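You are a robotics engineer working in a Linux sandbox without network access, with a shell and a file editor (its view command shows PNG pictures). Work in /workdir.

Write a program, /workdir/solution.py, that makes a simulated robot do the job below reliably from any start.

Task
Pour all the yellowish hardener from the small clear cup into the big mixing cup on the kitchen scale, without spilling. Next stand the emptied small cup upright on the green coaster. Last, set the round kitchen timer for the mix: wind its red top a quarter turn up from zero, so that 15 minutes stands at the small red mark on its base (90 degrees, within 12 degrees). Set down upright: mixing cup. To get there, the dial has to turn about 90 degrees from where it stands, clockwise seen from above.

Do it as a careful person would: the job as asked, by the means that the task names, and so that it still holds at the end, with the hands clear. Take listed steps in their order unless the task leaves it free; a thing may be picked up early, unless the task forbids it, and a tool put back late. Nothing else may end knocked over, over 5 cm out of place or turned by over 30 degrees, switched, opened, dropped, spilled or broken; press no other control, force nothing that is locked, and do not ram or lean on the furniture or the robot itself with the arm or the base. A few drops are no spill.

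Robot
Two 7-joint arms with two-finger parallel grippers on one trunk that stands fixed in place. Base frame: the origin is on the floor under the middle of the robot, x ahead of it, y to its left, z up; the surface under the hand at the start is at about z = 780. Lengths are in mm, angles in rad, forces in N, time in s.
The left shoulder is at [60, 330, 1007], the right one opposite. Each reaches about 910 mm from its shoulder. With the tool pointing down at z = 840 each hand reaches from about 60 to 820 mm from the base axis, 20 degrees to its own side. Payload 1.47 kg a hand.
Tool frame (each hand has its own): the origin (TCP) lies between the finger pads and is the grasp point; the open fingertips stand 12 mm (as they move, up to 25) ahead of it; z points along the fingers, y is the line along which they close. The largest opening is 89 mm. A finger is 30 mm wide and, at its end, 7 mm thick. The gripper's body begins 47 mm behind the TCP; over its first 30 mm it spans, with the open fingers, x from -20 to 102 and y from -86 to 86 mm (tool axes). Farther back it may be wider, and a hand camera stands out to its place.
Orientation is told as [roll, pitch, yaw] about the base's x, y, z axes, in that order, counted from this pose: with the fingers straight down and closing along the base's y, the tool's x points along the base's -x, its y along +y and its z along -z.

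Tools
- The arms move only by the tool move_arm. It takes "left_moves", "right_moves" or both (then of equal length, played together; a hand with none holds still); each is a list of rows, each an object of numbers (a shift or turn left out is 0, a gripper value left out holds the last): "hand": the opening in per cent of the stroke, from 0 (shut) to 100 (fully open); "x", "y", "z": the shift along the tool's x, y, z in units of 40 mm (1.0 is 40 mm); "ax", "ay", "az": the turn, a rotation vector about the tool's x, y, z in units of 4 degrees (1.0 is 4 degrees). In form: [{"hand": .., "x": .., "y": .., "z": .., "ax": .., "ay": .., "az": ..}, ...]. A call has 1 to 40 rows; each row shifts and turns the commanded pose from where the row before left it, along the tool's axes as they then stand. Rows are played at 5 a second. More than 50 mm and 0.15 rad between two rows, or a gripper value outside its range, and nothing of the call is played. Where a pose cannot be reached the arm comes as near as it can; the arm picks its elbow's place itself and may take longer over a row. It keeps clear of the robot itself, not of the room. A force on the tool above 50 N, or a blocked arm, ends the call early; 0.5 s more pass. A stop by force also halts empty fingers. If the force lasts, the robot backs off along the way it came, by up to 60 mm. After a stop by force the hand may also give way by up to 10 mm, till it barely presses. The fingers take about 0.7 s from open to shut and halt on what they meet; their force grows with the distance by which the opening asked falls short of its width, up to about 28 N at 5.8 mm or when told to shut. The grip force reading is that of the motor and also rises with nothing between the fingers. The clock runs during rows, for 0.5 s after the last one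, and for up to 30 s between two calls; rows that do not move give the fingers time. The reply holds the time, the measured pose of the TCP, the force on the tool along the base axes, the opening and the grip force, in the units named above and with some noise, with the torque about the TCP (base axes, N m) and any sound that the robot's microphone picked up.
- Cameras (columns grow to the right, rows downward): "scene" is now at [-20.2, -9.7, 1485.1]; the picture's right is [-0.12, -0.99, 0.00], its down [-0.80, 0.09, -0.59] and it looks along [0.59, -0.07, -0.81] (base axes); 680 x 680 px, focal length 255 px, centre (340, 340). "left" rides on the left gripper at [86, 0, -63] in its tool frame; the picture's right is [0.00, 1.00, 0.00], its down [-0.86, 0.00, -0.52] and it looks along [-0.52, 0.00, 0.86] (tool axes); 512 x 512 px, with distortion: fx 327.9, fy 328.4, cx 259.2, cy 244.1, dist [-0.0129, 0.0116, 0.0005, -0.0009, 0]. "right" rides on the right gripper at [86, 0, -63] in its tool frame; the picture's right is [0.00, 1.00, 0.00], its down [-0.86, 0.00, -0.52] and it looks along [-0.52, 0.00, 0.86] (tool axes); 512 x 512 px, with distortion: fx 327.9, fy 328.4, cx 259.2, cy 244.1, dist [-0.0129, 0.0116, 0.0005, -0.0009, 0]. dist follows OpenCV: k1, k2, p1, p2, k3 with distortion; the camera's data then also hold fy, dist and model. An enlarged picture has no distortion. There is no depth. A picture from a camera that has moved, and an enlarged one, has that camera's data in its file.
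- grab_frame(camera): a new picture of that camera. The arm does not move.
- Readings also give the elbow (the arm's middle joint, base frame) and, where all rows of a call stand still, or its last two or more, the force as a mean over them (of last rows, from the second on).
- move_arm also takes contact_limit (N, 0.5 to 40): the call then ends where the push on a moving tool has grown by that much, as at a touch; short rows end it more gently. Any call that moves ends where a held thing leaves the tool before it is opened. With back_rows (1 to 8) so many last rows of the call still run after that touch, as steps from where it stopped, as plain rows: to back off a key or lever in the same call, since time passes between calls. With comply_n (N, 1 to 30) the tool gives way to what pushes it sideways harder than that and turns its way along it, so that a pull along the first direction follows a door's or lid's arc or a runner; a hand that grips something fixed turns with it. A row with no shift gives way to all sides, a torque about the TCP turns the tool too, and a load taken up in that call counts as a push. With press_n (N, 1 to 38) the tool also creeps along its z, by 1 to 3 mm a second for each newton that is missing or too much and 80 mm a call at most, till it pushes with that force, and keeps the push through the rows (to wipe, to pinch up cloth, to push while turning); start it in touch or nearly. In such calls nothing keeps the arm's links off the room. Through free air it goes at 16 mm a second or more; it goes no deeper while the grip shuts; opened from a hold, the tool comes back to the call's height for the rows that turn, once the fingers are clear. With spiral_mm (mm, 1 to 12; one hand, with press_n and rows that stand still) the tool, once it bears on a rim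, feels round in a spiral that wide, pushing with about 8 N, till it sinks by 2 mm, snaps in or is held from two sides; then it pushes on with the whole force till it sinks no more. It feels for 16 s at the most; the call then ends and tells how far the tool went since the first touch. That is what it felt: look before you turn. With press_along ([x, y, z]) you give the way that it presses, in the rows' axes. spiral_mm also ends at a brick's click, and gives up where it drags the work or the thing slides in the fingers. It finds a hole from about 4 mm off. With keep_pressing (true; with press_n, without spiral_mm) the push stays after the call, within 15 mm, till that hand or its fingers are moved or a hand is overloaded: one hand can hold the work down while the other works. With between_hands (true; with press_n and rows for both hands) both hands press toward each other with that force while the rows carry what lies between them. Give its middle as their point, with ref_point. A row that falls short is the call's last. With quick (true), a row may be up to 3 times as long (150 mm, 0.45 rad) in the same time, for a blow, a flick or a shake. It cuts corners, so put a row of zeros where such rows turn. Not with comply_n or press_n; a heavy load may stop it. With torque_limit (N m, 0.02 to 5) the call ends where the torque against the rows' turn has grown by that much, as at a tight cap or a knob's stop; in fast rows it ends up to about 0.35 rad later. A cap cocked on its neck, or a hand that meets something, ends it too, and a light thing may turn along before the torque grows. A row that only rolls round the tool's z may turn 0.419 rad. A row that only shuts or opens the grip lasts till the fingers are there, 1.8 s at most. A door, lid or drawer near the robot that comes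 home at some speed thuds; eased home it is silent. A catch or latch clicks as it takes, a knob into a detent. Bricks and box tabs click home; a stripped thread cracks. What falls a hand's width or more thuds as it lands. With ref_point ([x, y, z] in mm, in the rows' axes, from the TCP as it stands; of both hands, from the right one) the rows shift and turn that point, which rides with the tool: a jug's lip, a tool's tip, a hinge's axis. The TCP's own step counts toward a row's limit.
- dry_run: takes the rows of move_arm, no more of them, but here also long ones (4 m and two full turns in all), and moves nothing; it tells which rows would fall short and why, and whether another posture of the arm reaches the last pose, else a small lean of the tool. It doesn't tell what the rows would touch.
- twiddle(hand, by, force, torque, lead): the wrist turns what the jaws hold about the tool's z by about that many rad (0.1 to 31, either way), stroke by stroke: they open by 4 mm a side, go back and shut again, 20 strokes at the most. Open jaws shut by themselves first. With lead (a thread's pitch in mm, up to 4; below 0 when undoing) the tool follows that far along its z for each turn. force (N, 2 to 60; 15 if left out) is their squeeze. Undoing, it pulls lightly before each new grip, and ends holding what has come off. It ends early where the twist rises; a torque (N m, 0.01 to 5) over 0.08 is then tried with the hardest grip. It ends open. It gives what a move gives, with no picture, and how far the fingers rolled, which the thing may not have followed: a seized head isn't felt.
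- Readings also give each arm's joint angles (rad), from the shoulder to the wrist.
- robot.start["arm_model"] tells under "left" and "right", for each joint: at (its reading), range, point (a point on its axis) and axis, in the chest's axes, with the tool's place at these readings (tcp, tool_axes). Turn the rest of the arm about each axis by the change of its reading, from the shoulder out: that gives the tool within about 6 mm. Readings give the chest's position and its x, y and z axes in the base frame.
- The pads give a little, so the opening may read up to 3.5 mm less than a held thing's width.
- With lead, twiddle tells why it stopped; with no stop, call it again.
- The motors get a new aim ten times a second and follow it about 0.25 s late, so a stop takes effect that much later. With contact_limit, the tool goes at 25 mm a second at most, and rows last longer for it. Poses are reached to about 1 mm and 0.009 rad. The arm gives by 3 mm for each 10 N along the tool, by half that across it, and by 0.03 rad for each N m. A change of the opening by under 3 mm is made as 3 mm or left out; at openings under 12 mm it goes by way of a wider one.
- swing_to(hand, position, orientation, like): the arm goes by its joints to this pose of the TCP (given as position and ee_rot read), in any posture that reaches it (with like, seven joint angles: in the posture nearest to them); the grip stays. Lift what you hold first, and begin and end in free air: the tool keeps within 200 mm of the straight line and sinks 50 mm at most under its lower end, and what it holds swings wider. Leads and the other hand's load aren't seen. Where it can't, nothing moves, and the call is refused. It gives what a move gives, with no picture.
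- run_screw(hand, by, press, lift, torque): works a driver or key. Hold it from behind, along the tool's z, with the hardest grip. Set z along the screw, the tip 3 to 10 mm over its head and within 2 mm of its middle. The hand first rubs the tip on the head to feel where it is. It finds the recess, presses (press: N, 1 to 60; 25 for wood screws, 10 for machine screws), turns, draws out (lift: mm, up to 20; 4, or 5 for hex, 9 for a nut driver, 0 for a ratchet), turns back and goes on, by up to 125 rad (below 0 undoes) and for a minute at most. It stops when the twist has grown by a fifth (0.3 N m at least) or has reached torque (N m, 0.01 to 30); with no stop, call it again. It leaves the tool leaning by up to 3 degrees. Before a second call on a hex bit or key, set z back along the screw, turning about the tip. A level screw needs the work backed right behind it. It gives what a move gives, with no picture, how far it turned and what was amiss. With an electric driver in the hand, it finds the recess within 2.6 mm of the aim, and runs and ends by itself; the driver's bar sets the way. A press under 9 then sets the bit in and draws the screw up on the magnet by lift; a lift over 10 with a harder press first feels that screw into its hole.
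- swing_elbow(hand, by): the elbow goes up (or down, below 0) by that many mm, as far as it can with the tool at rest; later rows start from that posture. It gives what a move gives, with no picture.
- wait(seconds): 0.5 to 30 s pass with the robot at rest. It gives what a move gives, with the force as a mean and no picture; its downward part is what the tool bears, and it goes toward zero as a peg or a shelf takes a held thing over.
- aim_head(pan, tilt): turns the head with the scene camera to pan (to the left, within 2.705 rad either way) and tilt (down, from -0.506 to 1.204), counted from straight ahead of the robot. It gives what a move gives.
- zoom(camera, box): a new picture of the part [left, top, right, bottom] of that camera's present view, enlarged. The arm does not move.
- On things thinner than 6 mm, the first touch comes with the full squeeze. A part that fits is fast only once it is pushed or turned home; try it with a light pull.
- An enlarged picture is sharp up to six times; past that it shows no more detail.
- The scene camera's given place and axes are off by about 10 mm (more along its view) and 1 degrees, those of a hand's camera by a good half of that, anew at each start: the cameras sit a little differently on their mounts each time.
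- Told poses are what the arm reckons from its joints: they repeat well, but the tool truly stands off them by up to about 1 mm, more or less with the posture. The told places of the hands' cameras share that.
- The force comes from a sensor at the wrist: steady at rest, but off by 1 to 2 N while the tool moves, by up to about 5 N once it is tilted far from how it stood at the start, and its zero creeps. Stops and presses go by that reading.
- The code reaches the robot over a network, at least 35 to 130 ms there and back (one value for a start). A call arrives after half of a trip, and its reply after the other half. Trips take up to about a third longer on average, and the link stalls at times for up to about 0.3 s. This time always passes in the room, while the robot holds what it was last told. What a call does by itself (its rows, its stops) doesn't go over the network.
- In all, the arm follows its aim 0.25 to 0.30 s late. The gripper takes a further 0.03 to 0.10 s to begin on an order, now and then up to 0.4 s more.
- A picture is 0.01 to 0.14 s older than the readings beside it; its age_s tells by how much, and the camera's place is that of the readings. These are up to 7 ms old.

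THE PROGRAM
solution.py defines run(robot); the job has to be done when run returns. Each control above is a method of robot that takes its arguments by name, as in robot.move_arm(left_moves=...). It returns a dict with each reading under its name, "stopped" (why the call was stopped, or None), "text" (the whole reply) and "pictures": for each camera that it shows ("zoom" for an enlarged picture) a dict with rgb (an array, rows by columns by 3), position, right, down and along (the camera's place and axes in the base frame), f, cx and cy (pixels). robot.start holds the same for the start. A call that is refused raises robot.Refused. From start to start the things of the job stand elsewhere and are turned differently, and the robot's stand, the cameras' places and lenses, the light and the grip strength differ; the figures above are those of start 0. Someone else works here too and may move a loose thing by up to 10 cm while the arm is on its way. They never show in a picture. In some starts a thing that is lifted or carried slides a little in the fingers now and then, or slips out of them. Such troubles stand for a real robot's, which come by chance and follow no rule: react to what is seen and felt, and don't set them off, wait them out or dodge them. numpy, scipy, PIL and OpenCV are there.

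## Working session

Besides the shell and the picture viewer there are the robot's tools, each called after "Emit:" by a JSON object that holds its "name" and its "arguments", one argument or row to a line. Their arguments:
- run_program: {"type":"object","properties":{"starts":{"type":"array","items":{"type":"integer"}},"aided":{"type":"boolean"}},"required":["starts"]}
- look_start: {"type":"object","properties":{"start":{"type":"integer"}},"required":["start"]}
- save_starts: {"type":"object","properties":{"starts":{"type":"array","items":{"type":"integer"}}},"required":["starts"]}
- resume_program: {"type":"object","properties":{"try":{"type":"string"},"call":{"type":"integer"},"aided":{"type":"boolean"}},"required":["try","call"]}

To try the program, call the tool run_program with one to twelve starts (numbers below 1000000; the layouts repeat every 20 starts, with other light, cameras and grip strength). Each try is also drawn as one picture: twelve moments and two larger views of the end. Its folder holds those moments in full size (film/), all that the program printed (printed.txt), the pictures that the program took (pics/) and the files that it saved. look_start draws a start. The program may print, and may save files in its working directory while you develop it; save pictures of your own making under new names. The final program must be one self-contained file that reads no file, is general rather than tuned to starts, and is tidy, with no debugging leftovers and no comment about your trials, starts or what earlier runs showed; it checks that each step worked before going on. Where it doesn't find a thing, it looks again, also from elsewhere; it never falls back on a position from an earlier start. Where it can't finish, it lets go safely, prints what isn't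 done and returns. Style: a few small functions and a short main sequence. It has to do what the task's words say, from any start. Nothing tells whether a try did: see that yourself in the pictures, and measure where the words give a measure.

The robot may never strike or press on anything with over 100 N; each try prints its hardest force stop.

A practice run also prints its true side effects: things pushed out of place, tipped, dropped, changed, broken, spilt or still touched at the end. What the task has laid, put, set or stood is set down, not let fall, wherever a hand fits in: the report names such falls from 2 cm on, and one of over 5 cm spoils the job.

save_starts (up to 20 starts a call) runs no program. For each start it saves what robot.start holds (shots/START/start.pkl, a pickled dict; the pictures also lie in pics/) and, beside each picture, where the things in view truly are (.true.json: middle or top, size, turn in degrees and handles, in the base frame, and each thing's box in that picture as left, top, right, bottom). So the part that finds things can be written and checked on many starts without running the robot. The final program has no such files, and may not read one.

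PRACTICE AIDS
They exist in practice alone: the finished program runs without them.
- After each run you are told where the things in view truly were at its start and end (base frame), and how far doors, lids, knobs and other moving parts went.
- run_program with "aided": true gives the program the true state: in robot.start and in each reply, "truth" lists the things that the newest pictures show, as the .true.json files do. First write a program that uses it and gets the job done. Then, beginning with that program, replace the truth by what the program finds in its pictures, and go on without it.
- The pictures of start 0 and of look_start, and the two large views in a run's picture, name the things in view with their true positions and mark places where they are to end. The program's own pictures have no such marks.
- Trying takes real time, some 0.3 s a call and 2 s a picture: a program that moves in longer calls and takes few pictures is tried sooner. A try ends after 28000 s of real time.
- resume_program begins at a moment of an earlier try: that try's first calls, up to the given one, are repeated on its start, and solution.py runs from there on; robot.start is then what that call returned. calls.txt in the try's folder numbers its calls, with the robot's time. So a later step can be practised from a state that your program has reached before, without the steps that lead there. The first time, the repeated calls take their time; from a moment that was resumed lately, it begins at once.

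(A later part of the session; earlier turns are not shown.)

```bash
cd /workdir && wc -l dev/*.py && sed -n 1,420p dev/sol.py
```

```text
    21 dev/drop.py
    33 dev/exp.py
    23 dev/fake.py
    16 dev/fall.py
    26 dev/k4.py
    42 dev/kin.py
    10 dev/ld.py
    31 dev/lib.py
     2 dev/model.py
    12 dev/mont.py
    34 dev/plan.py
    26 dev/plan2.py
    13 dev/plan3.py
    35 dev/plan4.py
    14 dev/r1.py
    17 dev/r2.py
    17 dev/r3.py
    34 dev/sim.py
   811 dev/sol.py
   616 dev/sol_v1.py
     1 dev/st.py
    23 dev/t1.py
    33 dev/t10.py
    26 dev/t11.py
    23 dev/t12.py
    40 dev/t13.py
    20 dev/t14.py
    25 dev/t15.py
    20 dev/t16.py
    17 dev/t17.py
    16 dev/t2.py
    54 dev/t3.py
    84 dev/t4.py
    20 dev/t5.py
    21 dev/t6.py
    75 dev/t7.py
    35 dev/t8.py
    37 dev/t9.py
    36 dev/tour.py
    94 dev/vis.py
    79 dev/wrap.py
  2612 total
"""Pour the hardener into the mixing cup, stand the small cup on the coaster, wind the timer.

Every thing of the job shows as a level circle of known size: a pale rim or a coloured disc.
The head camera gives a first guess, a hand camera the exact place. Lengths in mm, angles in rad.
"""
from collections import namedtuple
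from contextlib import suppress

import cv2
import numpy as np
from scipy.ndimage import median_filter, uniform_filter, uniform_filter1d
from scipy.optimize import least_squares
from scipy.spatial.transform import Rotation

TABLE = 780.0
TRIES = 5
UP = np.array([0.0, 0.0, 1.0])
LEVEL = np.eye(3)
DOWN = np.diag([-1.0, 1.0, -1.0])       # tool axes at roll, pitch and yaw 0
CAMERA = np.array([86.0, 0.0, -63.0])   # hand camera's place and view, in tool axes
SIGHT = np.array([-0.517, 0.0, 0.856])
STROKE = 88.9
CUP_GRIP = 66.0                         # opening asked while holding the thin cup
CUP_DIP = np.radians(30)                # the fingers point this far below level on the cup
POUR_POSTURE = np.array([-0.2, 0.62, 0.6, 1.45, -1.45, 0.38, 1.25])
POUR_PATH = [(0, 125), (20, 115), (40, 95), (50, 80), (60, 70), (70, 62), (90, 58), (105, 58), (120, 62)]
WIND = 90                               # degrees that the timer is to show
RUN_DOWN = 2.5                          # degrees that it runs down while it is read


class Trouble(Exception):
    """A step cannot be finished."""


class Again(Trouble):
    """The cup has to be taken anew."""


class OutOfReach(Trouble):
    """The arm cannot get to a pose."""


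# ---------------------------------------------------------------- geometry

def turn(vector):
    return Rotation.from_rotvec(vector).as_matrix()


def facing(azimuth):
    """Level axes whose x points along the azimuth."""
    return turn(azimuth * UP)


def azimuth_of(vector):
    return np.arctan2(vector[1], vector[0])


def dipped(dip):
    """Tool axes with the fingers along x, lowered by dip, and the camera on top."""
    return turn([0, dip - np.pi / 2, 0]) @ np.diag([1.0, -1.0, -1.0])


def circle(count):
    angles = np.linspace(0, 2 * np.pi, count, endpoint=False)
    return np.column_stack([np.cos(angles), np.sin(angles), np.zeros(count)])


def apart(a, b):
    """Level distance between two points."""
    return np.hypot(*(a - b)[:2])


# ---------------------------------------------------------------- seeing

def pale(rgb):
    return np.log(rgb.min(axis=2))


def green(rgb):
    return np.log(rgb[..., 1] / rgb[..., 0])


def red(rgb):
    return -green(rgb)


def yellowish(rgb):
    return np.log(rgb[..., 1] ** 2 / (rgb[..., 0] * rgb[..., 2]))


Thing = namedtuple('Thing', 'name shade contrast is_rim radius height area dome', defaults=[None, None])
SMALL_CUP = Thing('small cup', pale, 0.12, True, 42.0, 89.5, [(190, -200), (600, 480)])
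BIG_CUP = Thing('mixing cup', pale, 0.12, True, 74.0, 184.0, [(640, -100), (940, 380)])
COASTER = Thing('coaster', green, 0.35, False, 48.0, 9.0, [(190, -230), (600, 480)])
TIMER = Thing('timer', red, 0.6, False, 31.0, 54.0, [(190, -560), (620, 140)],
              dome=[(31.0, -5.0), (30.0, -1.0), (28.2, 3.0), (23.2, 7.0)])
CUP_FOOT = Thing('foot of the small cup', pale, 0.12, True, 30.0, 1.5)
CUP_DEPTH = SMALL_CUP.height - CUP_FOOT.height
TAPER = 0.12                            # the slope of the small cup's wall
GAP = 4.0                               # an outline is compared with what lies this far to each side


def project(pic, points):
    offset = points - pic['position']
    depth = np.maximum(offset @ pic['along'], 1)
    x, y = offset @ pic['right'] / depth, offset @ pic['down'] / depth
    k1, k2, p1, p2, k3 = pic.get('dist', [0] * 5)
    r2 = x * x + y * y
    gain = 1 + r2 * (k1 + r2 * (k2 + r2 * k3)) + 2 * (p1 * y + p2 * x)
    return np.stack([pic['cx'] + pic['f'] * (x * gain + p2 * r2),
                     pic['cy'] + pic.get('fy', pic['f']) * (y * gain + p1 * r2)], axis=-1)


def sample(pic, shade, points):
    """The picture's shade at a grid of points in the room; nan outside the view."""
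    rgb = cv2.GaussianBlur(pic['rgb'].astype(np.float32), (0, 0), 1.0) + 20
    pixels = project(pic, points).astype(np.float32)
    return cv2.remap(shade(rgb), pixels, None, cv2.INTER_LINEAR, borderValue=np.nan)


def enlarged(robot, camera, points):
    """An enlarged picture of the part of the view that holds the points."""
    pic = robot.grab_frame(camera=camera)['pictures'][camera]
    pixels, size = project(pic, points), len(pic['rgb'])
    side = min(np.ptp(pixels, axis=0).max(), size)
    corner = np.clip((pixels.min(axis=0) + pixels.max(axis=0) - side) / 2, 0, size - side)
    return robot.zoom(camera=camera, box=[int(v) for v in (*corner, *(corner + side))])['pictures']['zoom']


def outline(thing, inner, on, outer):
    """How clearly three shades across a line show the thing's outline; 1 is clear."""
    strength = on - np.maximum(inner, outer) if thing.is_rim else inner - outer
    return np.nan_to_num(strength) / thing.contrast


def spot(pic, thing, middle, reach, axes=LEVEL):
    """The best place for the thing's circle in a plane, and how much of the part in view shows there."""
    nx, ny = np.broadcast_to(reach, 2).astype(int)
    pad = int(np.max(thing.radius) + GAP + 1)
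    grid = np.mgrid[-nx - pad:nx + pad + 1, -ny - pad:ny + pad + 1].transpose(1, 2, 0)
    plane, rays, score, in_view = sample(pic, thing.shade, middle + grid @ axes[:, :2].T), circle(48), 0, 0
    for ray, radius in zip(rays, np.broadcast_to(thing.radius, len(rays))):
        corners = np.rint(pad + np.outer(radius + GAP * np.array([-1, 0, 1]), ray[:2])).astype(int)
        shades = [plane[i:i + 2 * nx + 1, j:j + 2 * ny + 1] for i, j in corners]
        score += np.clip(outline(thing, *shades), -0.3, 1)
        in_view += np.isfinite(shades[2])
    score /= np.maximum(in_view, 0.6 * len(rays))
    i, j = np.unravel_index(score.argmax(), score.shape)
    return middle + axes @ [i - nx, j - ny, 0], score.max()


def fit(pic, thing, centre, axes):
    """Moves the thing's circle onto its outline in the picture."""
    eye, radii, rays = pic['position'], thing.radius + np.linspace(-4, 4, 33), circle(72) @ axes.T

    gap = GAP if thing.is_rim else GAP / 3

    def beyond(middle, radius, sights):
        hits = eye + sights * ((middle - eye) @ axes[:, 2] / (sights @ axes[:, 2]))[:, None]
        return np.linalg.norm(hits - middle, axis=1) - radius

    def misses(middle, sights, start):
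        circles = [beyond(middle + rise * UP, radius, sights) for radius, rise in thing.dome or [(thing.radius, 0)]]
        return np.r_[np.min(circles, axis=0), (middle - start) / 60]

    for _ in range(3):
        strength = outline(thing, *[sample(pic, thing.shade, centre + (radii + side)[:, None, None] * rays)
                                    for side in (-gap, 0, gap)])
        clear = strength.max(axis=0) > 0.5
        weight = np.maximum(strength - strength.max(axis=0) / 2, 0)[:, clear]
        sights = centre + (radii @ weight / weight.sum(axis=0))[:, None] * rays[clear] - eye
        centre = least_squares(misses, centre, args=(sights, centre), loss='cauchy', f_scale=0.5).x
    return centre


def see(pic, thing, guess, reach, depth=30, axes=LEVEL, enough=0.55):
    """The centre of the thing's circle within reach and depth of the guess, or None."""
    steps = int(np.ceil(depth * thing.radius / (2 * np.linalg.norm(guess - pic['position']))))
    places = [spot(pic, thing, guess + shift * axes[:, 2], reach, axes)
              for shift in np.linspace(-depth, depth, 2 * steps + 1)]
    centre, score = max(places, key=lambda place: place[1])
    return fit(pic, thing, centre, axes) if score > enough else None


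# ---------------------------------------------------------------- moving

class Hold(namedtuple('Hold', 'offset grip')):
    """The tool's place and axes, told from the middle of the cup's rim in the cup's axes."""

    def tool(self, rim, axes):
        return rim + axes @ self.offset, axes @ self.grip

    def cup(self, position, tool_axes):
        axes = tool_axes @ self.grip.T
        return position - axes @ self.offset, axes


SIDE_HOLD = Hold(np.array([-9.5, 0.0, -32.0]), dipped(CUP_DIP))
TOP_HOLD = Hold(np.array([-3.0, 0.0, -32.0]), dipped(TAPER))


class Arm:
    """One arm with its gripper and camera."""

    def __init__(self, robot, side):
        self.robot, self.side, self.state = robot, side, robot.start
        self.model = {key: np.array(value) for key, value in robot.start['arm_model'][side].items()}
        self.chest = np.array(robot.start['chest position'])
        self.shoulder = self.chest + self.model['point'][0]
        self.mount = np.zeros(6)        # shift and turn of the camera from its told place
        self.opening = STROKE           # the opening last asked for
        self.hold = None
        self.free_place = None          # where the cup first stood

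    def read(self, name):
        return np.array(self.state[f'{self.side}_{name}'])

    def pose(self):
        return self.read('position'), Rotation.from_euler('xyz', self.read('ee_rot')).as_matrix() @ DOWN

    def polar(self, point):
        return apart(point, self.shoulder), azimuth_of(point - self.shoulder)

    def forward(self, joints):
        axes, origin = LEVEL, self.chest
        for step, point in zip(turn(self.model['axis'] * (joints - self.model['at'])[:, None]), self.model['point']):
            axes, origin = axes @ step, origin + axes @ (point - step @ point)
        return origin + axes @ self.model['tcp'], axes @ self.model['tool_axes'].T

    def solve(self, position, axes, like, pull=0.01):
        """The joint angles for a pose that lie nearest to `like`; a stronger pull toward it lets the pose give."""
        def misses(joints):
            reached, reached_axes = self.forward(joints)
            twist = Rotation.from_matrix(reached_axes @ axes.T).as_rotvec()
            return np.r_[(reached - position) / 300, twist, pull * (joints - like)]

        low, high = (self.model['range'] + [0.03, -0.03]).T
        best = least_squares(misses, np.clip(like, low, high), bounds=(low, high))
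        if np.linalg.norm(best.fun[:6]) > pull:
            raise OutOfReach(f'the {self.side} hand cannot reach {position.round()}')
        return best.x

    def note(self, reply, may_touch=False):
        """Takes in a reply; raises if the cup is gone or the move was stopped unasked."""
        self.state = reply
        if self.hold and self.read('width') < self.opening + 1:
            self.hold = None
            raise Again('the cup slipped out of the fingers')
        if reply['stopped'] and not may_touch:
            raise Trouble(reply['stopped'])
        return bool(reply['stopped'])

    def play(self, rows, **options):
        """Plays rows; tells whether they ended at a touch."""
        for first in range(0, len(rows), 40):
            reply = self.robot.move_arm(**{f'{self.side}_moves': rows[first:first + 40]}, **options)
            if self.note(reply, 'contact_limit' in options):
                return True
        return False

    def line(self, poses, step=25, twist=0.08, **options):
        """Moves through poses on straight lines, by at most step and twist a row."""
        (position, axes), rows = self.pose(), []
        for goal, goal_axes in poses:
            shift, spin = goal - position, Rotation.from_matrix(axes.T @ goal_axes).as_rotvec()
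            count = int(max(np.linalg.norm(shift) / step, np.linalg.norm(spin) / twist)) + 1
            for done in range(count):
                move = shift @ axes @ turn(spin * done / count) / 40
                values = np.r_[move, np.degrees(spin) / 4] / count
                rows.append(dict(zip(('x', 'y', 'z', 'ax', 'ay', 'az'), values.tolist())))
            position, axes = goal, goal_axes
        return self.play(rows, **options)

    def shift(self, *offsets, **options):
        position, axes = self.pose()
        return self.line([(position + offset, axes) for offset in offsets], **options)

    def rise(self, height):
        """Goes straight up to at least this height over the table."""
        missing = TABLE + height - self.read('position')[2]
        if missing > 10:
            self.shift(missing * UP)

    def swing(self, position, axes, like):
        """Goes by the joints to a pose, in the posture nearest to `like`."""
        angles = Rotation.from_matrix(axes @ DOWN).as_euler('xyz')
        joints = self.solve(position, axes, like)
        try:
            self.note(self.robot.swing_to(hand=self.side, position=position.tolist(),
                                          orientation=angles.tolist(), like=joints.tolist()))
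        except self.robot.Refused as why:
            raise OutOfReach(str(why)) from why

    def travel(self, goal, goal_axes, like):
        """Goes to a pose along a straight line, in short swings that lead the arm into the posture `like`."""
        posture = self.solve(goal, goal_axes, like)
        for _ in range(30):
            joints, (position, axes) = self.read('joint angles'), self.pose()
            share = 1 / (np.abs(posture - joints).max() // 0.33 + 1)
            spin = Rotation.from_matrix(axes.T @ goal_axes).as_rotvec()
            pose = position + share * (goal - position), axes @ turn(share * spin)
            step = self.solve(*pose, joints + share * (posture - joints), pull=0.2)
            try:
                self.swing(*self.forward(step), step)
            except OutOfReach:
                self.line([pose], step=20, twist=0.06)
            if share == 1:
                return
        raise OutOfReach(f'the {self.side} hand found no way to {goal.round()}')

    def grip(self, opening):
        self.opening = opening
        self.play([{'hand': 100 * opening / STROKE}, {}])

    def picture(self, around=None):
        """A picture, enlarged around a point if one is given, with the camera's true place in it."""
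        if around is None:
            pic = self.robot.grab_frame(camera=self.side)['pictures'][self.side]
        else:
            pic = enlarged(self.robot, self.side, around + 60 * circle(8))
        told = np.column_stack([pic['right'], pic['down'], pic['along']])
        right, down, along = (told @ turn(self.mount[3:])).T
        return dict(pic, position=pic['position'] + told @ self.mount[:3], right=right, down=down, along=along)


# ---------------------------------------------------------------- finding

def guesses(robot, thing, hint):
    """Places where the thing may be: a hint, as the head sees it from three sides, then a grid over its area."""
    if hint is not None:
        yield hint
    low, high = np.array(thing.area, float)
    z = TABLE + thing.height
    corners = np.array([[x, y, z] for x in (low[0] - 50, high[0] + 50) for y in (low[1] - 50, high[1] + 50)])
    for pan in (0, 0.4, -0.4):
        robot.aim_head(pan=pan, tilt=0.9)
        centre, score = spot(enlarged(robot, 'scene', corners), thing, corners.mean(axis=0), (high - low) / 2)
        if score > 0.2:
            yield centre
    for x in np.arange(low[0] + 100, high[0], 200):
        for y in np.arange(low[1] + 100, high[1], 200):
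            yield np.array([x, y, z])


def find(arm, thing, hover, hint=None):
    """Takes the hand's camera to one guess after another until it sees the thing."""
    for guess in guesses(arm.robot, thing, hint):
        try:
            hover(arm, guess)
        except OutOfReach:
            continue
        centre = see(arm.picture(), thing, guess, 130)
        if centre is not None:
            return centre
    raise Trouble(f'the {thing.name} was not found')


def survey(arm, thing, guess, poses):
    """Looks at the thing from several poses, which tells both its place and how the camera sits.

    Gives the centre and the views, or None where the views disagree, as when the thing was moved."""
    views, before, arm.mount = [], arm.mount, np.zeros(6)
    for pose in poses:
        try:
            arm.swing(*pose)
        except OutOfReach:
            continue
        pic = arm.picture(around=guess)
        centre = see(pic, thing, guess, 30)
        if centre is None:
            break
        views.append((pic, centre))
    else:
        def misses(x):
            errors = [x[:6] / [5, 5, 12, 0.01, 0.01, 0.01], [(x[8] - guess[2]) / 3]]
            for pic, centre in views:
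                told = np.column_stack([pic['right'], pic['down'], pic['along']])
                seen = x[:3] + turn(x[3:6]) @ ((centre - pic['position']) @ told)
                errors.append((pic['position'] + told @ seen - x[6:]) / 0.6)
            return np.concatenate(errors)

        best = least_squares(misses, np.r_[np.zeros(6), guess], x_scale='jac')
        if len(views) >= 3 and np.abs(best.fun[7:]).max() < 4:
            arm.mount = best.x[:6]
            return best.x[6:], views
    arm.mount = before
    return None


# ---------------------------------------------------------------- the small cup

def side_approach(arm, point):
    """The level axes and the posture in which the left hand comes at a point on the table from the side."""
    distance, radial = arm.polar(point)
    postures = np.array([[-1.4, 0.5, 0.1, 2.66, -2.64, -1.04, 0.0], [-1.3, 0.58, 0.3, 2.5, -2.35, -1.0, 0.2],
                         [-1.1, 0.65, 0.45, 2.35, -1.8, -0.85, 0.25], [-0.7, 0.75, 0.4, 2.08, -1.1, -0.65, 0.2]])
    like = np.array([np.interp(distance, [130, 250, 420, 620], joint) for joint in postures.T])
    like[0] -= radial
    return facing(radial - np.radians(np.interp(distance, [200, 620], [75, 28]))), like


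def cup_view(arm, point, distance, dip=1.03, around=0.0):
    """Pose and posture with the point in the middle of the left camera's view, by default from straight above."""
    level, like = side_approach(arm, point)
    axes = facing(around) @ level @ dipped(dip)
    return point - axes @ (CAMERA + distance * SIGHT), axes, like


def hover_empty(arm, point):
    arm.rise(140)
    arm.swing(*cup_view(arm, np.r_[point[:2], TABLE + SMALL_CUP.height], 270))


def withdraw(arm):
    """Opens the hand and takes it back and up, clear of the cup."""
    arm.hold = None
    arm.grip(STROKE)
    back = -70 * SIDE_HOLD.cup(*arm.pose())[1][:, 0]
    arm.shift(back, back + 80 * UP, step=15)
```

```bash
cd /workdir && sed -n 420,900p dev/sol.py
```

```text
def reach_for_cup(arm, rim):
    """Brings the open fingers round the cup, looking on the way; tells whether it stayed in its place."""
    level, like = side_approach(arm, rim)
    arm.swing(*cup_view(arm, rim, 190, CUP_DIP))
    for offset, step in (([-70, 0, 20], 25), ([-45, 0, 0], 12), ([0, 0, 0], 12)):
        seen = see(arm.picture(), SMALL_CUP, rim, 20, depth=5)
        if seen is None or apart(seen, rim) > 5:
            return False
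        arm.line([SIDE_HOLD.tool(seen + level @ offset, level)], step=step)
    seen = see(arm.picture(), SMALL_CUP, rim, 20, depth=5)
    return seen is not None and apart(seen, rim) < 5


def check_hold(arm):
    """Measures how the cup sits in the fingers now, firms a grip that has slackened, and gives the picture."""
    if arm.read('width') < arm.opening + 3:
        arm.grip(arm.opening - 3.5)
    (position, axes), pic = arm.pose(), arm.picture()
    for _ in range(2):
        rim, cup_axes = arm.hold.cup(position, axes)
        rim = see(pic, SMALL_CUP, rim, 15, depth=15, axes=cup_axes)
        if rim is None:
            break
        foot = see(pic, CUP_FOOT, rim - CUP_DEPTH * cup_axes[:, 2], 20, depth=2, axes=cup_axes, enough=0.45)
        if foot is not None:
            cup_axes = turn(np.cross(cup_axes[:, 2], rim - foot) / CUP_DEPTH) @ cup_axes
        arm.hold = Hold((position - rim) @ cup_axes, cup_axes.T @ axes)
    return pic


def close_on_cup(arm, opening, hold):
    """Closes the fingers gently; tells whether the cup is between them."""
    arm.grip(opening + 10)
    arm.grip(opening)
    arm.hold = hold if arm.read('width') > opening + 2 else None
    return arm.hold is not None


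def take_cup(arm, hint=None):
    """Finds the small cup, grips it from the side and lifts it."""
    for _ in range(TRIES):
        rim = find(arm, SMALL_CUP, hover_empty, hint)
        if not arm.mount.any():
            rim[2] = TABLE + SMALL_CUP.height
            aside = 1.1 if arm.polar(rim)[0] > 330 else -1.2
            views = [cup_view(arm, rim, 270), cup_view(arm, rim, 180, around=aside),
                     cup_view(arm, rim, 180), cup_view(arm, rim, 190, CUP_DIP)]
            found = survey(arm, SMALL_CUP, rim, views)
            if not found:
                continue
            rim = found[0]
        if reach_for_cup(arm, rim) and close_on_cup(arm, CUP_GRIP, SIDE_HOLD):
            arm.free_place = rim if arm.free_place is None else arm.free_place
            arm.shift(20 * UP, step=8)
            check_hold(arm)
            arm.shift(80 * UP, step=20)
            return
        withdraw(arm)
    raise Trouble('the small cup could not be gripped')


def carry(arm, rim, level, like):
    arm.travel(*arm.hold.tool(rim, level), like)
    check_hold(arm)


# ---------------------------------------------------------------- pouring

def hover_before_big(arm, big):
    """Carries the cup to where the camera sees the mixing cup past it, higher than that cup's rim."""
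    radial = arm.polar(big)[1]
    rim = big + facing(radial) @ [-270, 0, 0]
    rim[2] = TABLE + BIG_CUP.height + 115
    like = np.array([-0.75 - radial, 0.45, 0.55, 2.1, -1.55, -0.6, 0.75])
    carry(arm, rim, facing(radial - 0.25), like)


def pour_pose(big, level, degrees, height):
    """The small cup's rim and axes, tipped to the right with its lip over the mixing cup."""
    axes = level @ turn([np.radians(degrees), 0, 0])
    return big + level @ [0, 8, height] + axes @ [0, SMALL_CUP.radius, 0], axes


def liquid_share(arm):
    """The share of the tipped cup's inside that shows yellowish."""
    pic = check_hold(arm)
    rim, axes = arm.hold.cup(*arm.pose())
    tint = sample(pic, yellowish, rim + np.linspace(4, 38, 35)[:, None, None] * circle(120) @ axes.T)
    return np.mean(tint > np.nanmedian(tint) + 0.15)


def tip_out(arm, big, level):
    """Tips the cup slowly, lets it drain and rights it again; tells whether it is empty."""
    def follow(path, twist):
        arm.line([arm.hold.tool(*pour_pose(big, level, *point)) for point in path], step=12, twist=twist)

    for path, twist in ((POUR_PATH[:3], 0.06), (POUR_PATH[3:7], 0.025), (POUR_PATH[7:], 0.04)):
        follow(path, twist)
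        check_hold(arm)
    for _ in range(TRIES):
        arm.note(arm.robot.wait(seconds=8))
        empty = liquid_share(arm) < 0.02
        if empty:
            break
    follow(POUR_PATH[-2::-1] + [(0, 150)], 0.08)
    return empty


def pour(arm):
    for _ in range(TRIES):
        big = find(arm, BIG_CUP, hover_before_big)
        big[2] = TABLE + BIG_CUP.height
        radial = arm.polar(big)[1]
        level = facing(radial + 0.26)
        carry(arm, *pour_pose(big, level, 0, 150), POUR_POSTURE)
        seen = see(arm.picture(), BIG_CUP, big, 40, depth=5, enough=0.3)
        if seen is not None and apart(seen, big) < 20 and tip_out(arm, np.r_[seen[:2], big[2]], level):
            return
        hover_before_big(arm, big)
    raise Trouble('the hardener could not be poured out')


# ---------------------------------------------------------------- setting down

def hover_loaded(arm, point):
    """Carries the cup to where the camera sees the point through it."""
    level, like = side_approach(arm, point)
    carry(arm, np.r_[point[:2], TABLE + SMALL_CUP.height + 110] - 60 * level[:, 0], level, like)


def set_down(arm):
    """Lowers the cup until it stands, lets go and withdraws."""
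    clearance = arm.hold.cup(*arm.pose())[0][2] - SMALL_CUP.height - TABLE
    arm.shift(-(clearance + 12) * UP, step=3, contact_limit=3)
    withdraw(arm)


def put_back(arm):
    """Sets the cup down where it first stood."""
    hover_loaded(arm, arm.free_place)
    level = side_approach(arm, arm.free_place)[0]
    arm.line([arm.hold.tool(arm.free_place + height * UP, level) for height in (100, 15)])
    set_down(arm)


def stand_on_coaster(arm):
    """Stands the cup on the coaster and gives the place where it stands."""
    for _ in range(TRIES):
        coaster = find(arm, COASTER, hover_loaded)
        rim = np.r_[coaster[:2], TABLE + COASTER.height + SMALL_CUP.height]
        level = side_approach(arm, rim)[0]
        arm.line([arm.hold.tool(rim + height * UP, level) for height in (80, 15)])
        seen = see(check_hold(arm), COASTER, coaster, 25, depth=5)
        if seen is not None and apart(seen, coaster) < 8:
            break
        arm.shift(85 * UP)
    else:
        raise Trouble('the coaster did not stay in its place')
    arm.line([arm.hold.tool(np.r_[seen[:2], rim[2] + 8], level)], step=8)
    set_down(arm)
    hover_empty(arm, rim)
    pic = arm.picture()
    standing, under = see(pic, SMALL_CUP, rim, 40, depth=5), see(pic, COASTER, coaster, 40, depth=5)
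    if standing is None or under is None or apart(standing, under) > 12:
        raise Again('the cup does not stand on the coaster')
    return standing


# ---------------------------------------------------------------- a cup that has fallen

class TableWatch:
    """Remembers how the head saw the table with both arms parked, to tell later where something has come to lie."""

    def __init__(self, arm):
        self.arm, self.parked = arm, (*arm.pose(), arm.read('joint angles'))
        self.grid = np.stack(np.meshgrid(range(180, 800, 3), range(-450, 520, 3), TABLE + 40), axis=-1)[:, :, 0]
        self.before = self.look()

    def look(self):
        self.arm.robot.aim_head(pan=0, tilt=0.9)
        return sample(enlarged(self.arm.robot, 'scene', self.grid.reshape(-1, 3)), pale, self.grid)

    def paler_places(self):
        self.arm.rise(220)
        self.arm.swing(*self.parked)
        paler = uniform_filter(np.clip(np.nan_to_num(self.look() - self.before), -0.3, 0.3), 21)
        for _ in range(TRIES):
            place = self.grid.reshape(-1, 3)[paler.argmax()]
            paler[np.linalg.norm(self.grid - place, axis=2) < 90] = -1
            yield place


def from_above(arm, point, heading):
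    """Pose and posture with the left fingers pointing down at a point and the camera toward the heading."""
    radial = arm.polar(point)[1]
    roll = azimuth_of(facing(heading - radial)[:, 0])
    return point, facing(heading) @ dipped(np.pi / 2), np.array([-radial, 0.2, 0, 2.2, 0, 1.0, roll])


def spot_lying(pic, guess, heading, reach):
    """The best score and middle for the silhouette of the cup on its side, with its mouth toward the heading."""
    axes, rays, eye = facing(heading) @ turn([0, np.pi / 2 - TAPER, 0]), circle(48), pic['position']
    middle = np.r_[guess[:2], TABLE + CUP_FOOT.radius + TAPER * CUP_DEPTH / 2]
    ends = np.vstack([middle + ((middle[2] - TABLE + TAPER * half) * rays + half * UP) @ axes.T
                      for half in (-CUP_DEPTH / 2, CUP_DEPTH / 2)])
    flat = eye + (ends - eye) * ((middle - eye)[2] / (ends - eye)[:, 2:]) - middle
    radii = np.min((flat @ rays.T).max(axis=0) / np.maximum(rays @ rays.T, 1e-3), axis=1)
    middle, score = spot(pic, SMALL_CUP._replace(is_rim=False, contrast=0.3, radius=radii), middle, reach)
    return score, heading, middle


def see_fallen(pic, guess):
    """How the cup rests near the guess, a point on its axis and the heading of its mouth; None where it is not."""
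    for rest, height in (('upright', SMALL_CUP.height), ('upside down', 5)):
        rim = see(pic, SMALL_CUP, np.r_[guess[:2], TABLE + height], 70, depth=10)
        if rim is not None:
            return rest, rim, None
    score, heading, middle = max(spot_lying(pic, guess, step, 60) for step in np.radians(range(0, 360, 10)))
    score, heading, middle = max(spot_lying(pic, middle, heading + step, 12) for step in np.radians(range(-12, 13, 3)))
    return ('lying', middle, heading) if score > 0.55 else None


def settle_over(arm, place):
    """Follows the fallen cup from above until two looks agree; gives what see_fallen tells."""
    heading = arm.polar(place)[1]
    for look in range(TRIES):
        arm.swing(*from_above(arm, np.r_[place[:2], TABLE + 220], heading))
        seen = see_fallen(arm.picture(), place)
        if seen is None or (look and apart(seen[1], place) < 5):
            return seen
        place, heading = seen[1], heading if seen[2] is None else seen[2]
    return None


def lift_fallen(arm, point, heading, opening):
    """Grips the cup from above and lifts it; tells whether that worked."""
    axes = from_above(arm, point, heading)[1]
    arm.line([(point + 90 * UP, axes)])
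    if arm.line([(point, axes)], step=5, contact_limit=4) or not close_on_cup(arm, opening, TOP_HOLD):
        arm.grip(STROKE)
    arm.rise(220)
    arm.swing(*from_above(arm, arm.read('position'), arm.polar(point)[1]))
    return arm.hold is not None


def recover_cup(arm, watch):
    """Takes up the emptied cup however it has come to rest; one that stands upside down is first laid on its side."""
    for _ in range(TRIES):
        for place in watch.paler_places():
            with suppress(OutOfReach):
                if seen := settle_over(arm, place):
                    break
        else:
            break
        rest, point, heading = seen
        if rest == 'upright':
            return take_cup(arm, point)
        if rest == 'lying':
            if lift_fallen(arm, point + facing(heading) @ [12, 0, 5], heading, CUP_GRIP):
                return None
        elif lift_fallen(arm, point + (CUP_DEPTH - 25) * UP, arm.polar(point)[1], CUP_GRIP - 6):
            put_back(arm)
    raise Trouble('the small cup fell and could not be taken up again')


# ---------------------------------------------------------------- the timer

def hover_timer(arm, point):
    """Points the right hand down over a point; near the shoulder the wrist has to fold the other way."""
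    distance, radial = arm.polar(point)
    if distance < 290:
        yaw, like = radial + 0.53, [radial + 0.9, -0.6, -0.55, 2.4, 2.8, -1.3, 0]
    else:
        yaw, like = radial + np.pi, [radial, -0.2, 0, 2.2, 0, 1.2, 0]
    like[6] = -2.4
    arm.rise(220)
    arm.swing(np.r_[point[:2], TABLE + 240], facing(yaw - like[6]) @ DOWN, np.array(like))


def over_timer(arm, timer, roll):
    """Pose and posture just over the timer, with the last joint at `roll`."""
    like = arm.read('joint angles')
    yaw = azimuth_of(-arm.pose()[1][:, 0]) + like[6] - roll
    return np.r_[timer[:2], TABLE + 95], facing(yaw) @ DOWN, np.r_[like[:6], roll]


def dial_print(views):
    """The ink of the timer's numerals, degree by degree from the red mark; None where the mark does not show."""
    rays = circle(360)
    nearest = np.argmax([rays @ (pic['position'] - centre) for pic, centre in views], axis=0)

    def strip(shade, low, high):
        wall = TIMER.radius * rays + np.linspace(low, high, 9)[:, None, None] * UP
        rows = np.nan_to_num([sample(pic, shade, centre + wall).mean(axis=0) for pic, centre in views])
        return np.choose(nearest, rows - median_filter(rows, (1, 45), mode='wrap'))

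    mark = uniform_filter1d(strip(red, -30, -24), 5, mode='wrap')
    ink = uniform_filter1d(np.clip(-strip(pale, -11, -7), 0, 0.15), 5, mode='wrap')
    return np.roll(ink - ink.mean(), -mark.argmax()) if mark.max() > 0.12 else None


def read_timer(arm, timer=None):
    """Looks at the timer from all round, first at the place given; gives its place and its print."""
    for _ in range(TRIES):
        if timer is None:
            timer = np.r_[find(arm, TIMER, hover_timer)[:2], TABLE + TIMER.height]
        found = survey(arm, TIMER, timer, [over_timer(arm, timer, roll) for roll in np.linspace(-2.4, 2.4, 5)])
        ink = dial_print(found[1]) if found else None
        if ink is not None:
            return found[0], ink
        timer = None
    raise Trouble('the timer could not be read')


def turn_dial(arm, timer, angle, cup):
    """Turns the timer's top clockwise, pressing on it so that the base stays; the fingers keep away from the cup."""
    across = azimuth_of(-arm.pose()[1][:, 0]) + arm.read('joint angles')[6] - azimuth_of(cup - timer)
    arm.swing(*over_timer(arm, timer, (across + np.pi / 2) % np.pi - np.pi / 2 - angle / 2))
    seen = see(arm.picture(), TIMER, timer, 30, depth=5)
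    if seen is None or apart(seen, timer) > 4:
        return
    if not arm.line([(np.r_[timer[:2], TABLE + 60], arm.pose()[1])], step=5, contact_limit=6):
        arm.grip(66)
        arm.grip(0)
        if arm.read('width') > 55:
            count = int(abs(angle) / 0.1) + 1
            arm.play([{}] * 5, press_n=10)
            arm.play([{}] * 3 + [{'az': float(np.degrees(angle)) / 4 / count}] * count + [{}] * 3, press_n=10)
        arm.grip(STROKE)
    arm.shift(50 * UP, step=15)


def wind_timer(arm, cup):
    """Winds the timer until its print has moved past the red mark by a quarter turn."""
    timer, at_zero = read_timer(arm)
    wound = 0
    for _ in range(TRIES):
        turn_dial(arm, timer, np.radians(WIND + RUN_DOWN - wound), cup)
        timer, ink = read_timer(arm, timer)
        wound = max(range(-10, 140), key=lambda degrees: at_zero @ np.roll(ink, degrees))
        if abs(wound - WIND) <= 6:
            return
    raise Trouble(f'the timer stands at {wound} degrees')


# ---------------------------------------------------------------- the job

def with_cup(arm, take, step):
    """Does a step with the cup in the hand, taking the cup anew where that is needed."""
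    for _ in range(TRIES):
        try:
            if not arm.hold:
                take()
            return step(arm)
        except Again as why:
            print(f'Once more: {why}.')
            if arm.opening < STROKE:
                withdraw(arm)
    raise Trouble('the cup was lost too often')


def clear_hand(arm):
    """Puts a cup that is still held back where it was taken from, opens the hand and lifts it clear."""
    try:
        if arm.hold:
            put_back(arm)
        elif arm.opening < STROKE:
            arm.grip(STROKE)
        arm.rise(220)
    except Trouble as why:
        print(f'The {arm.side} hand could not be cleared: {why}.')


def run(robot):
    left, right = Arm(robot, 'left'), Arm(robot, 'right')
    to_do = ['pour the hardener', 'stand the small cup on the coaster', 'set the timer']
    try:
        for arm in (right, left):
            arm.line([(arm.shoulder + [290, 0, 200], DOWN)], step=40)
        watch = TableWatch(left)
        with_cup(left, lambda: take_cup(left), pour)
        to_do.pop(0)
        cup = with_cup(left, lambda: recover_cup(left, watch), stand_on_coaster)
        to_do.pop(0)
        hover_empty(left, left.shoulder + [320, 120, 0])
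        wind_timer(right, cup)
    except (Trouble, robot.Refused) as why:
        print(f'Not done: {", ".join(to_do)} ({why}).')
    clear_hand(left)
    clear_hand(right)
```

```bash
cd /workdir && cat dev/wrap.py dev/drop.py dev/fake.py dev/t17.py; ls runs | tail -30
```

```text
# ======== dev logging ========
import time, traceback, pickle
_run, _see, _spot, _survey, _check, _share = run, see, spot, survey, check_hold, liquid_share
LOG = []; TR = {}; ST = {'n': 0, 't': 0, 'best': 0, 'r': None}
NAMES = {'small cup': 'small mixing cup', 'mixing cup': 'mixing cup', 'coaster': 'resin coaster', 'timer': 'dial'}
def log(*a, show=False):
    s = '%3d %5.1f ' % (ST['n'], ST['t']) + ' '.join(str(np.round(x, 1).tolist()) if isinstance(x, np.ndarray) else str(x) for x in a)
    LOG.append(s)
    if show and ST.setdefault('shown', []).append(1) is None and len(ST['shown']) <= 7: print(s[:130])
class Spy:
    def __init__(s, robot): s._r = robot; s.start = robot.start; s.Refused = robot.Refused; s._t(robot.start)
    def _t(s, r):
        for t in r.get('truth', []) or []:
            n = t['name']
            if n not in ('small mixing cup', 'mixing cup', 'resin coaster', 'dial', 'kitchen timer', 'kitchen scale', 'funnel'): continue
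            old = TR.get(n); TR[n] = t
            if n == 'small mixing cup' and ST['r'] and ST['r']['left_width'] < 80:
                p = np.array(ST['r']['left_position']); R = Rotation.from_euler('xyz', ST['r']['left_ee_rot']).as_matrix() @ DOWN
                it = R.T @ (np.array(t['centre']) - p); o = ST.get('it'); ST['it'] = it
                if o is not None and np.linalg.norm(it - o) > 2.5: log('SLID', np.round(it - o), 'tilt', t.get('tilt'), t['centre'], show=np.linalg.norm(it - o) > 10); ST['slid'] = ST.get('slid', 0) + 1
            elif old and np.linalg.norm(np.array(t['centre']) - old['centre']) > 2.5 and not (n == 'small mixing cup' and ST.pop('it', None) is not None):
                log('MOVED', n, old['centre'], t['centre'], 'tilt', t.get('tilt'), show=True)
    def __getattr__(s, name):
        f = getattr(s._r, name)
        def g(**kw):
            ST['n'] += 1
            try: r = f(**kw)
            except s.Refused as e: log('REFUSED', name, str(e)[:150], show=True); raise
            if 't' in r: ST['t'] = r['t']
            if 'left_position' in r:
                ST['r'] = r
                if name in ('move_arm', 'swing_to'):
                    h = kw.get('hand') or ('left' if 'left_moves' in kw else 'right')
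                    e = np.round(np.array(r[h + '_joint angles']) - kw['like'], 2).tolist() if 'like' in kw else ''
                    log(name, h, r[h + '_position'], 'w', r[h + '_width'], 'g', r[h + '_grasp_force'], 'F', r[h + '_ft_force'], 'q', np.round(r[h + '_joint angles'], 2).tolist(), 'DEV %s' % e if e and np.abs(e).max() > 0.15 else '')
                    extra = [l for l in r['text'].split('\n') if any(k in l for k in ('short', 'sound', 'heard', 'thud', 'click'))]
                    if extra: log('TEXT', extra, show=True)
                if r['stopped']: log('STOP', r['stopped'][:130], show='changed by as much' not in r['stopped'])
            if r.get('pictures'): s._t(r)
            return r
        return g
def true_centre(thing):
    t = TR.get(NAMES.get(thing.name))
    return None if t is None else np.r_[t['centre'][:2], t['foot_top_z'][1] if 'foot_top_z' in t else TABLE + thing.height]
def spot(pic, thing, middle, reach, axes=LEVEL):
    c, s = _spot(pic, thing, middle, reach, axes); ST['best'] = max(ST['best'], s)
    if np.ndim(reach) and not np.ndim(thing.radius):
        t = true_centre(thing); log('HEAD', thing.name, c, '%.2f' % s, 'err', None if t is None else c - t)
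    return c, s
def see(pic, thing, guess, reach, **kw):
    ST['best'] = 0; t0 = time.time(); c = _see(pic, thing, guess, reach, **kw); t = true_centre(thing)
    log('SEE', thing.name, reach, c, 'score %.2f' % ST['best'], 'err', None if t is None or c is None else c - t, '%.1fs' % (time.time() - t0), show=c is None and thing is not CUP_FOOT)
    return c
def survey(arm, thing, guess, poses):
    f = _survey(arm, thing, guess, poses); t = true_centre(thing)
    log('SURVEY', thing.name, f and f[0], 'err', None if t is None or not f else f[0] - t, 'mount', arm.mount[:3], np.degrees(arm.mount[3:]), 'dial', TR.get('dial', {}).get('now'), show=not f)
    return f
def check_hold(arm):
    p = _check(arm); log('HOLD', arm.hold.offset, np.degrees(Rotation.from_matrix(SIDE_HOLD.grip @ arm.hold.grip.T).as_rotvec()), 'true', ST.get('it'), TR.get('small mixing cup', {}).get('tilt')); return p
def liquid_share(arm):
    v = _share(arm); log('LIQUID %.3f' % v); return v
_turn = turn_dial
def turn_dial(arm, timer, angle, cup):
    log('TURN %.1f' % np.degrees(angle), show=abs(np.degrees(angle) - 92.5) > 0.1); _turn(arm, timer, angle, cup)
_fallen, _lying = see_fallen, spot_lying
def spot_lying(*a):
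    r = _lying(*a); ST['ly'] = max(ST.get('ly', 0), r[0]); return r
def see_fallen(pic, guess):
    ST['ly'] = 0; r = _fallen(pic, guess); t = TR.get('small mixing cup', {})
    log('FALLEN', guess, r and r[0], r and r[1], r and r[2] and '%.0f' % np.degrees(r[2]), '%.2f' % ST['ly'], 'true', t.get('centre'), t.get('tilt'), show=True)
    pickle.dump((pic, guess, t), open('fallen_%d.pkl' % ST['n'], 'wb'))
    return r
def run(robot):
    try: _run(Spy(robot))
    except Exception: log(traceback.format_exc()[-600:]); print(traceback.format_exc()[-160:])
    log('END'); print('slides', ST.get('slid', 0))
    open('log.txt', 'w').write('\n'.join(LOG) + '\n')

# ======== dev only: drop the emptied cup once ========
_loaded = hover_loaded
def hover_loaded(arm, point):
    if ST.get('dropped'): return _loaded(arm, point)
    ST['dropped'] = True
    rng = np.random.default_rng(int(time.time() * 1000) % 2**31)
    level, like = side_approach(arm, point); here = arm.hold.cup(*arm.pose())[0]
    end = np.r_[point[:2], 980] - 60 * level[:, 0]; s = rng.uniform(0.6, 1.0)
    rim = here + s * (end - here); level, like = side_approach(arm, rim)
    arm.travel(*arm.hold.tool(rim, level), like)
    tip = rng.choice([0.5, 1.0, 1.4, 2.6]) if FLIP is None else FLIP
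    p, a = arm.pose()
    arm.line([(p, a @ turn([0, 0, tip]) if tip > 1.2 else a @ turn([0, -tip, 0]))])
    log('DROP', rim, tip, show=True)
    arm.robot.move_arm(left_moves=[{'hand': 100}, {}, {}, {}])
    arm.line([(p, a)]) if False else None
    arm.hold, h = None, arm.hold
    arm.line([(p, a)]); arm.grip(66); arm.hold = h
    arm.note(arm.state)
FLIP = None
import sys,pickle,numpy as np
sys.path.insert(0,'/workdir/dev')
import sol
from sol import *
np.set_printoptions(precision=2,suppress=True,linewidth=190)
class R: pass
r=R(); r.start=pickle.load(open('/workdir/shots/17/start.pkl','rb'))
class Fake(Arm):
    def __init__(s,side='left'): super().__init__(r,side); s.q=Arm.read(s,'joint angles'); s.trace=[]
    def read(s,n): return s.q.copy() if n=='joint angles' else s.forward(s.q)[0]
    def pose(s): return s.forward(s.q)
    def swing(s,p,a,like):
        q=s.solve(p,a,like); s.trace+= [s.q+t*(q-s.q) for t in (.25,.5,.75,1)]; s.q=q
    def line(s,poses,**k):
        for p,a in poses: s.swing(p,a,s.q)
sol.check_hold=lambda arm:None
def layouts():
    import json
    for i in range(20):
        T={}
        for c in ('scene','left','right'):
            for t in json.load(open(f'/workdir/shots/{i}/pics/000_{c}.true.json'))['things']: T[t['name']]=np.array(t['centre'])
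        yield i,T
from fake import *
def rep(a):
    c=[a.hold.cup(*a.forward(q)) for q in a.trace]; n=len(a.trace)//4; P=np.array([a.forward(q)[0] for q in a.trace]); a.trace=[]
    return 'n%d tilt%.0f z%.0f'%(n,max(np.degrees(np.arccos(min(1,x[1][2,2]))) for x in c),P[:,2].min()), c
for i,T in layouts():
    a=Fake(); a.hold=SIDE_HOLD; big=np.r_[T['mixing cup'][:2],964]; o=[]; co=T['resin coaster']
    a.q=a.solve(*a.hold.tool(*pour_pose(big,facing(a.polar(big)[1]+0.26),0,150)),POUR_POSTURE)
    hover_loaded(a,co); r,c=rep(a); o.append(r+' clear %.0f'%min(x[0][2]-90-964 for x in c if apart(x[0],big)<125))
    a.hold=TOP_HOLD
    for p in ([300,-150],[300,100],[450,250],[650,140],[500,-150]):
        p=np.r_[p,1000.]
        try:
            a.q=a.solve(*from_above(a,p,a.polar(p)[1])); hover_loaded(a,co); r=rep(a)[0]
            a.line([a.hold.tool(np.r_[co[:2],878.5],side_approach(a,co)[0])]); a.trace=[]
            o.append(r.replace(' tilt',' t'))
        except OutOfReach as e: o.append('FAIL')
    print(i,' | '.join(o),a.q)
010_start4
011_start1
011_start12
011_start2
012_start1
012_start2
013_start1
014_start0
014_start10
014_start11
014_start3
014_start5
014_start6
014_start7
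014_start9
015_start1
016_start1
017_start1
017_start12
017_start13
017_start14
017_start15
017_start16
017_start17
017_start18
017_start19
017_start3
017_start4
017_start8
018_start17
```

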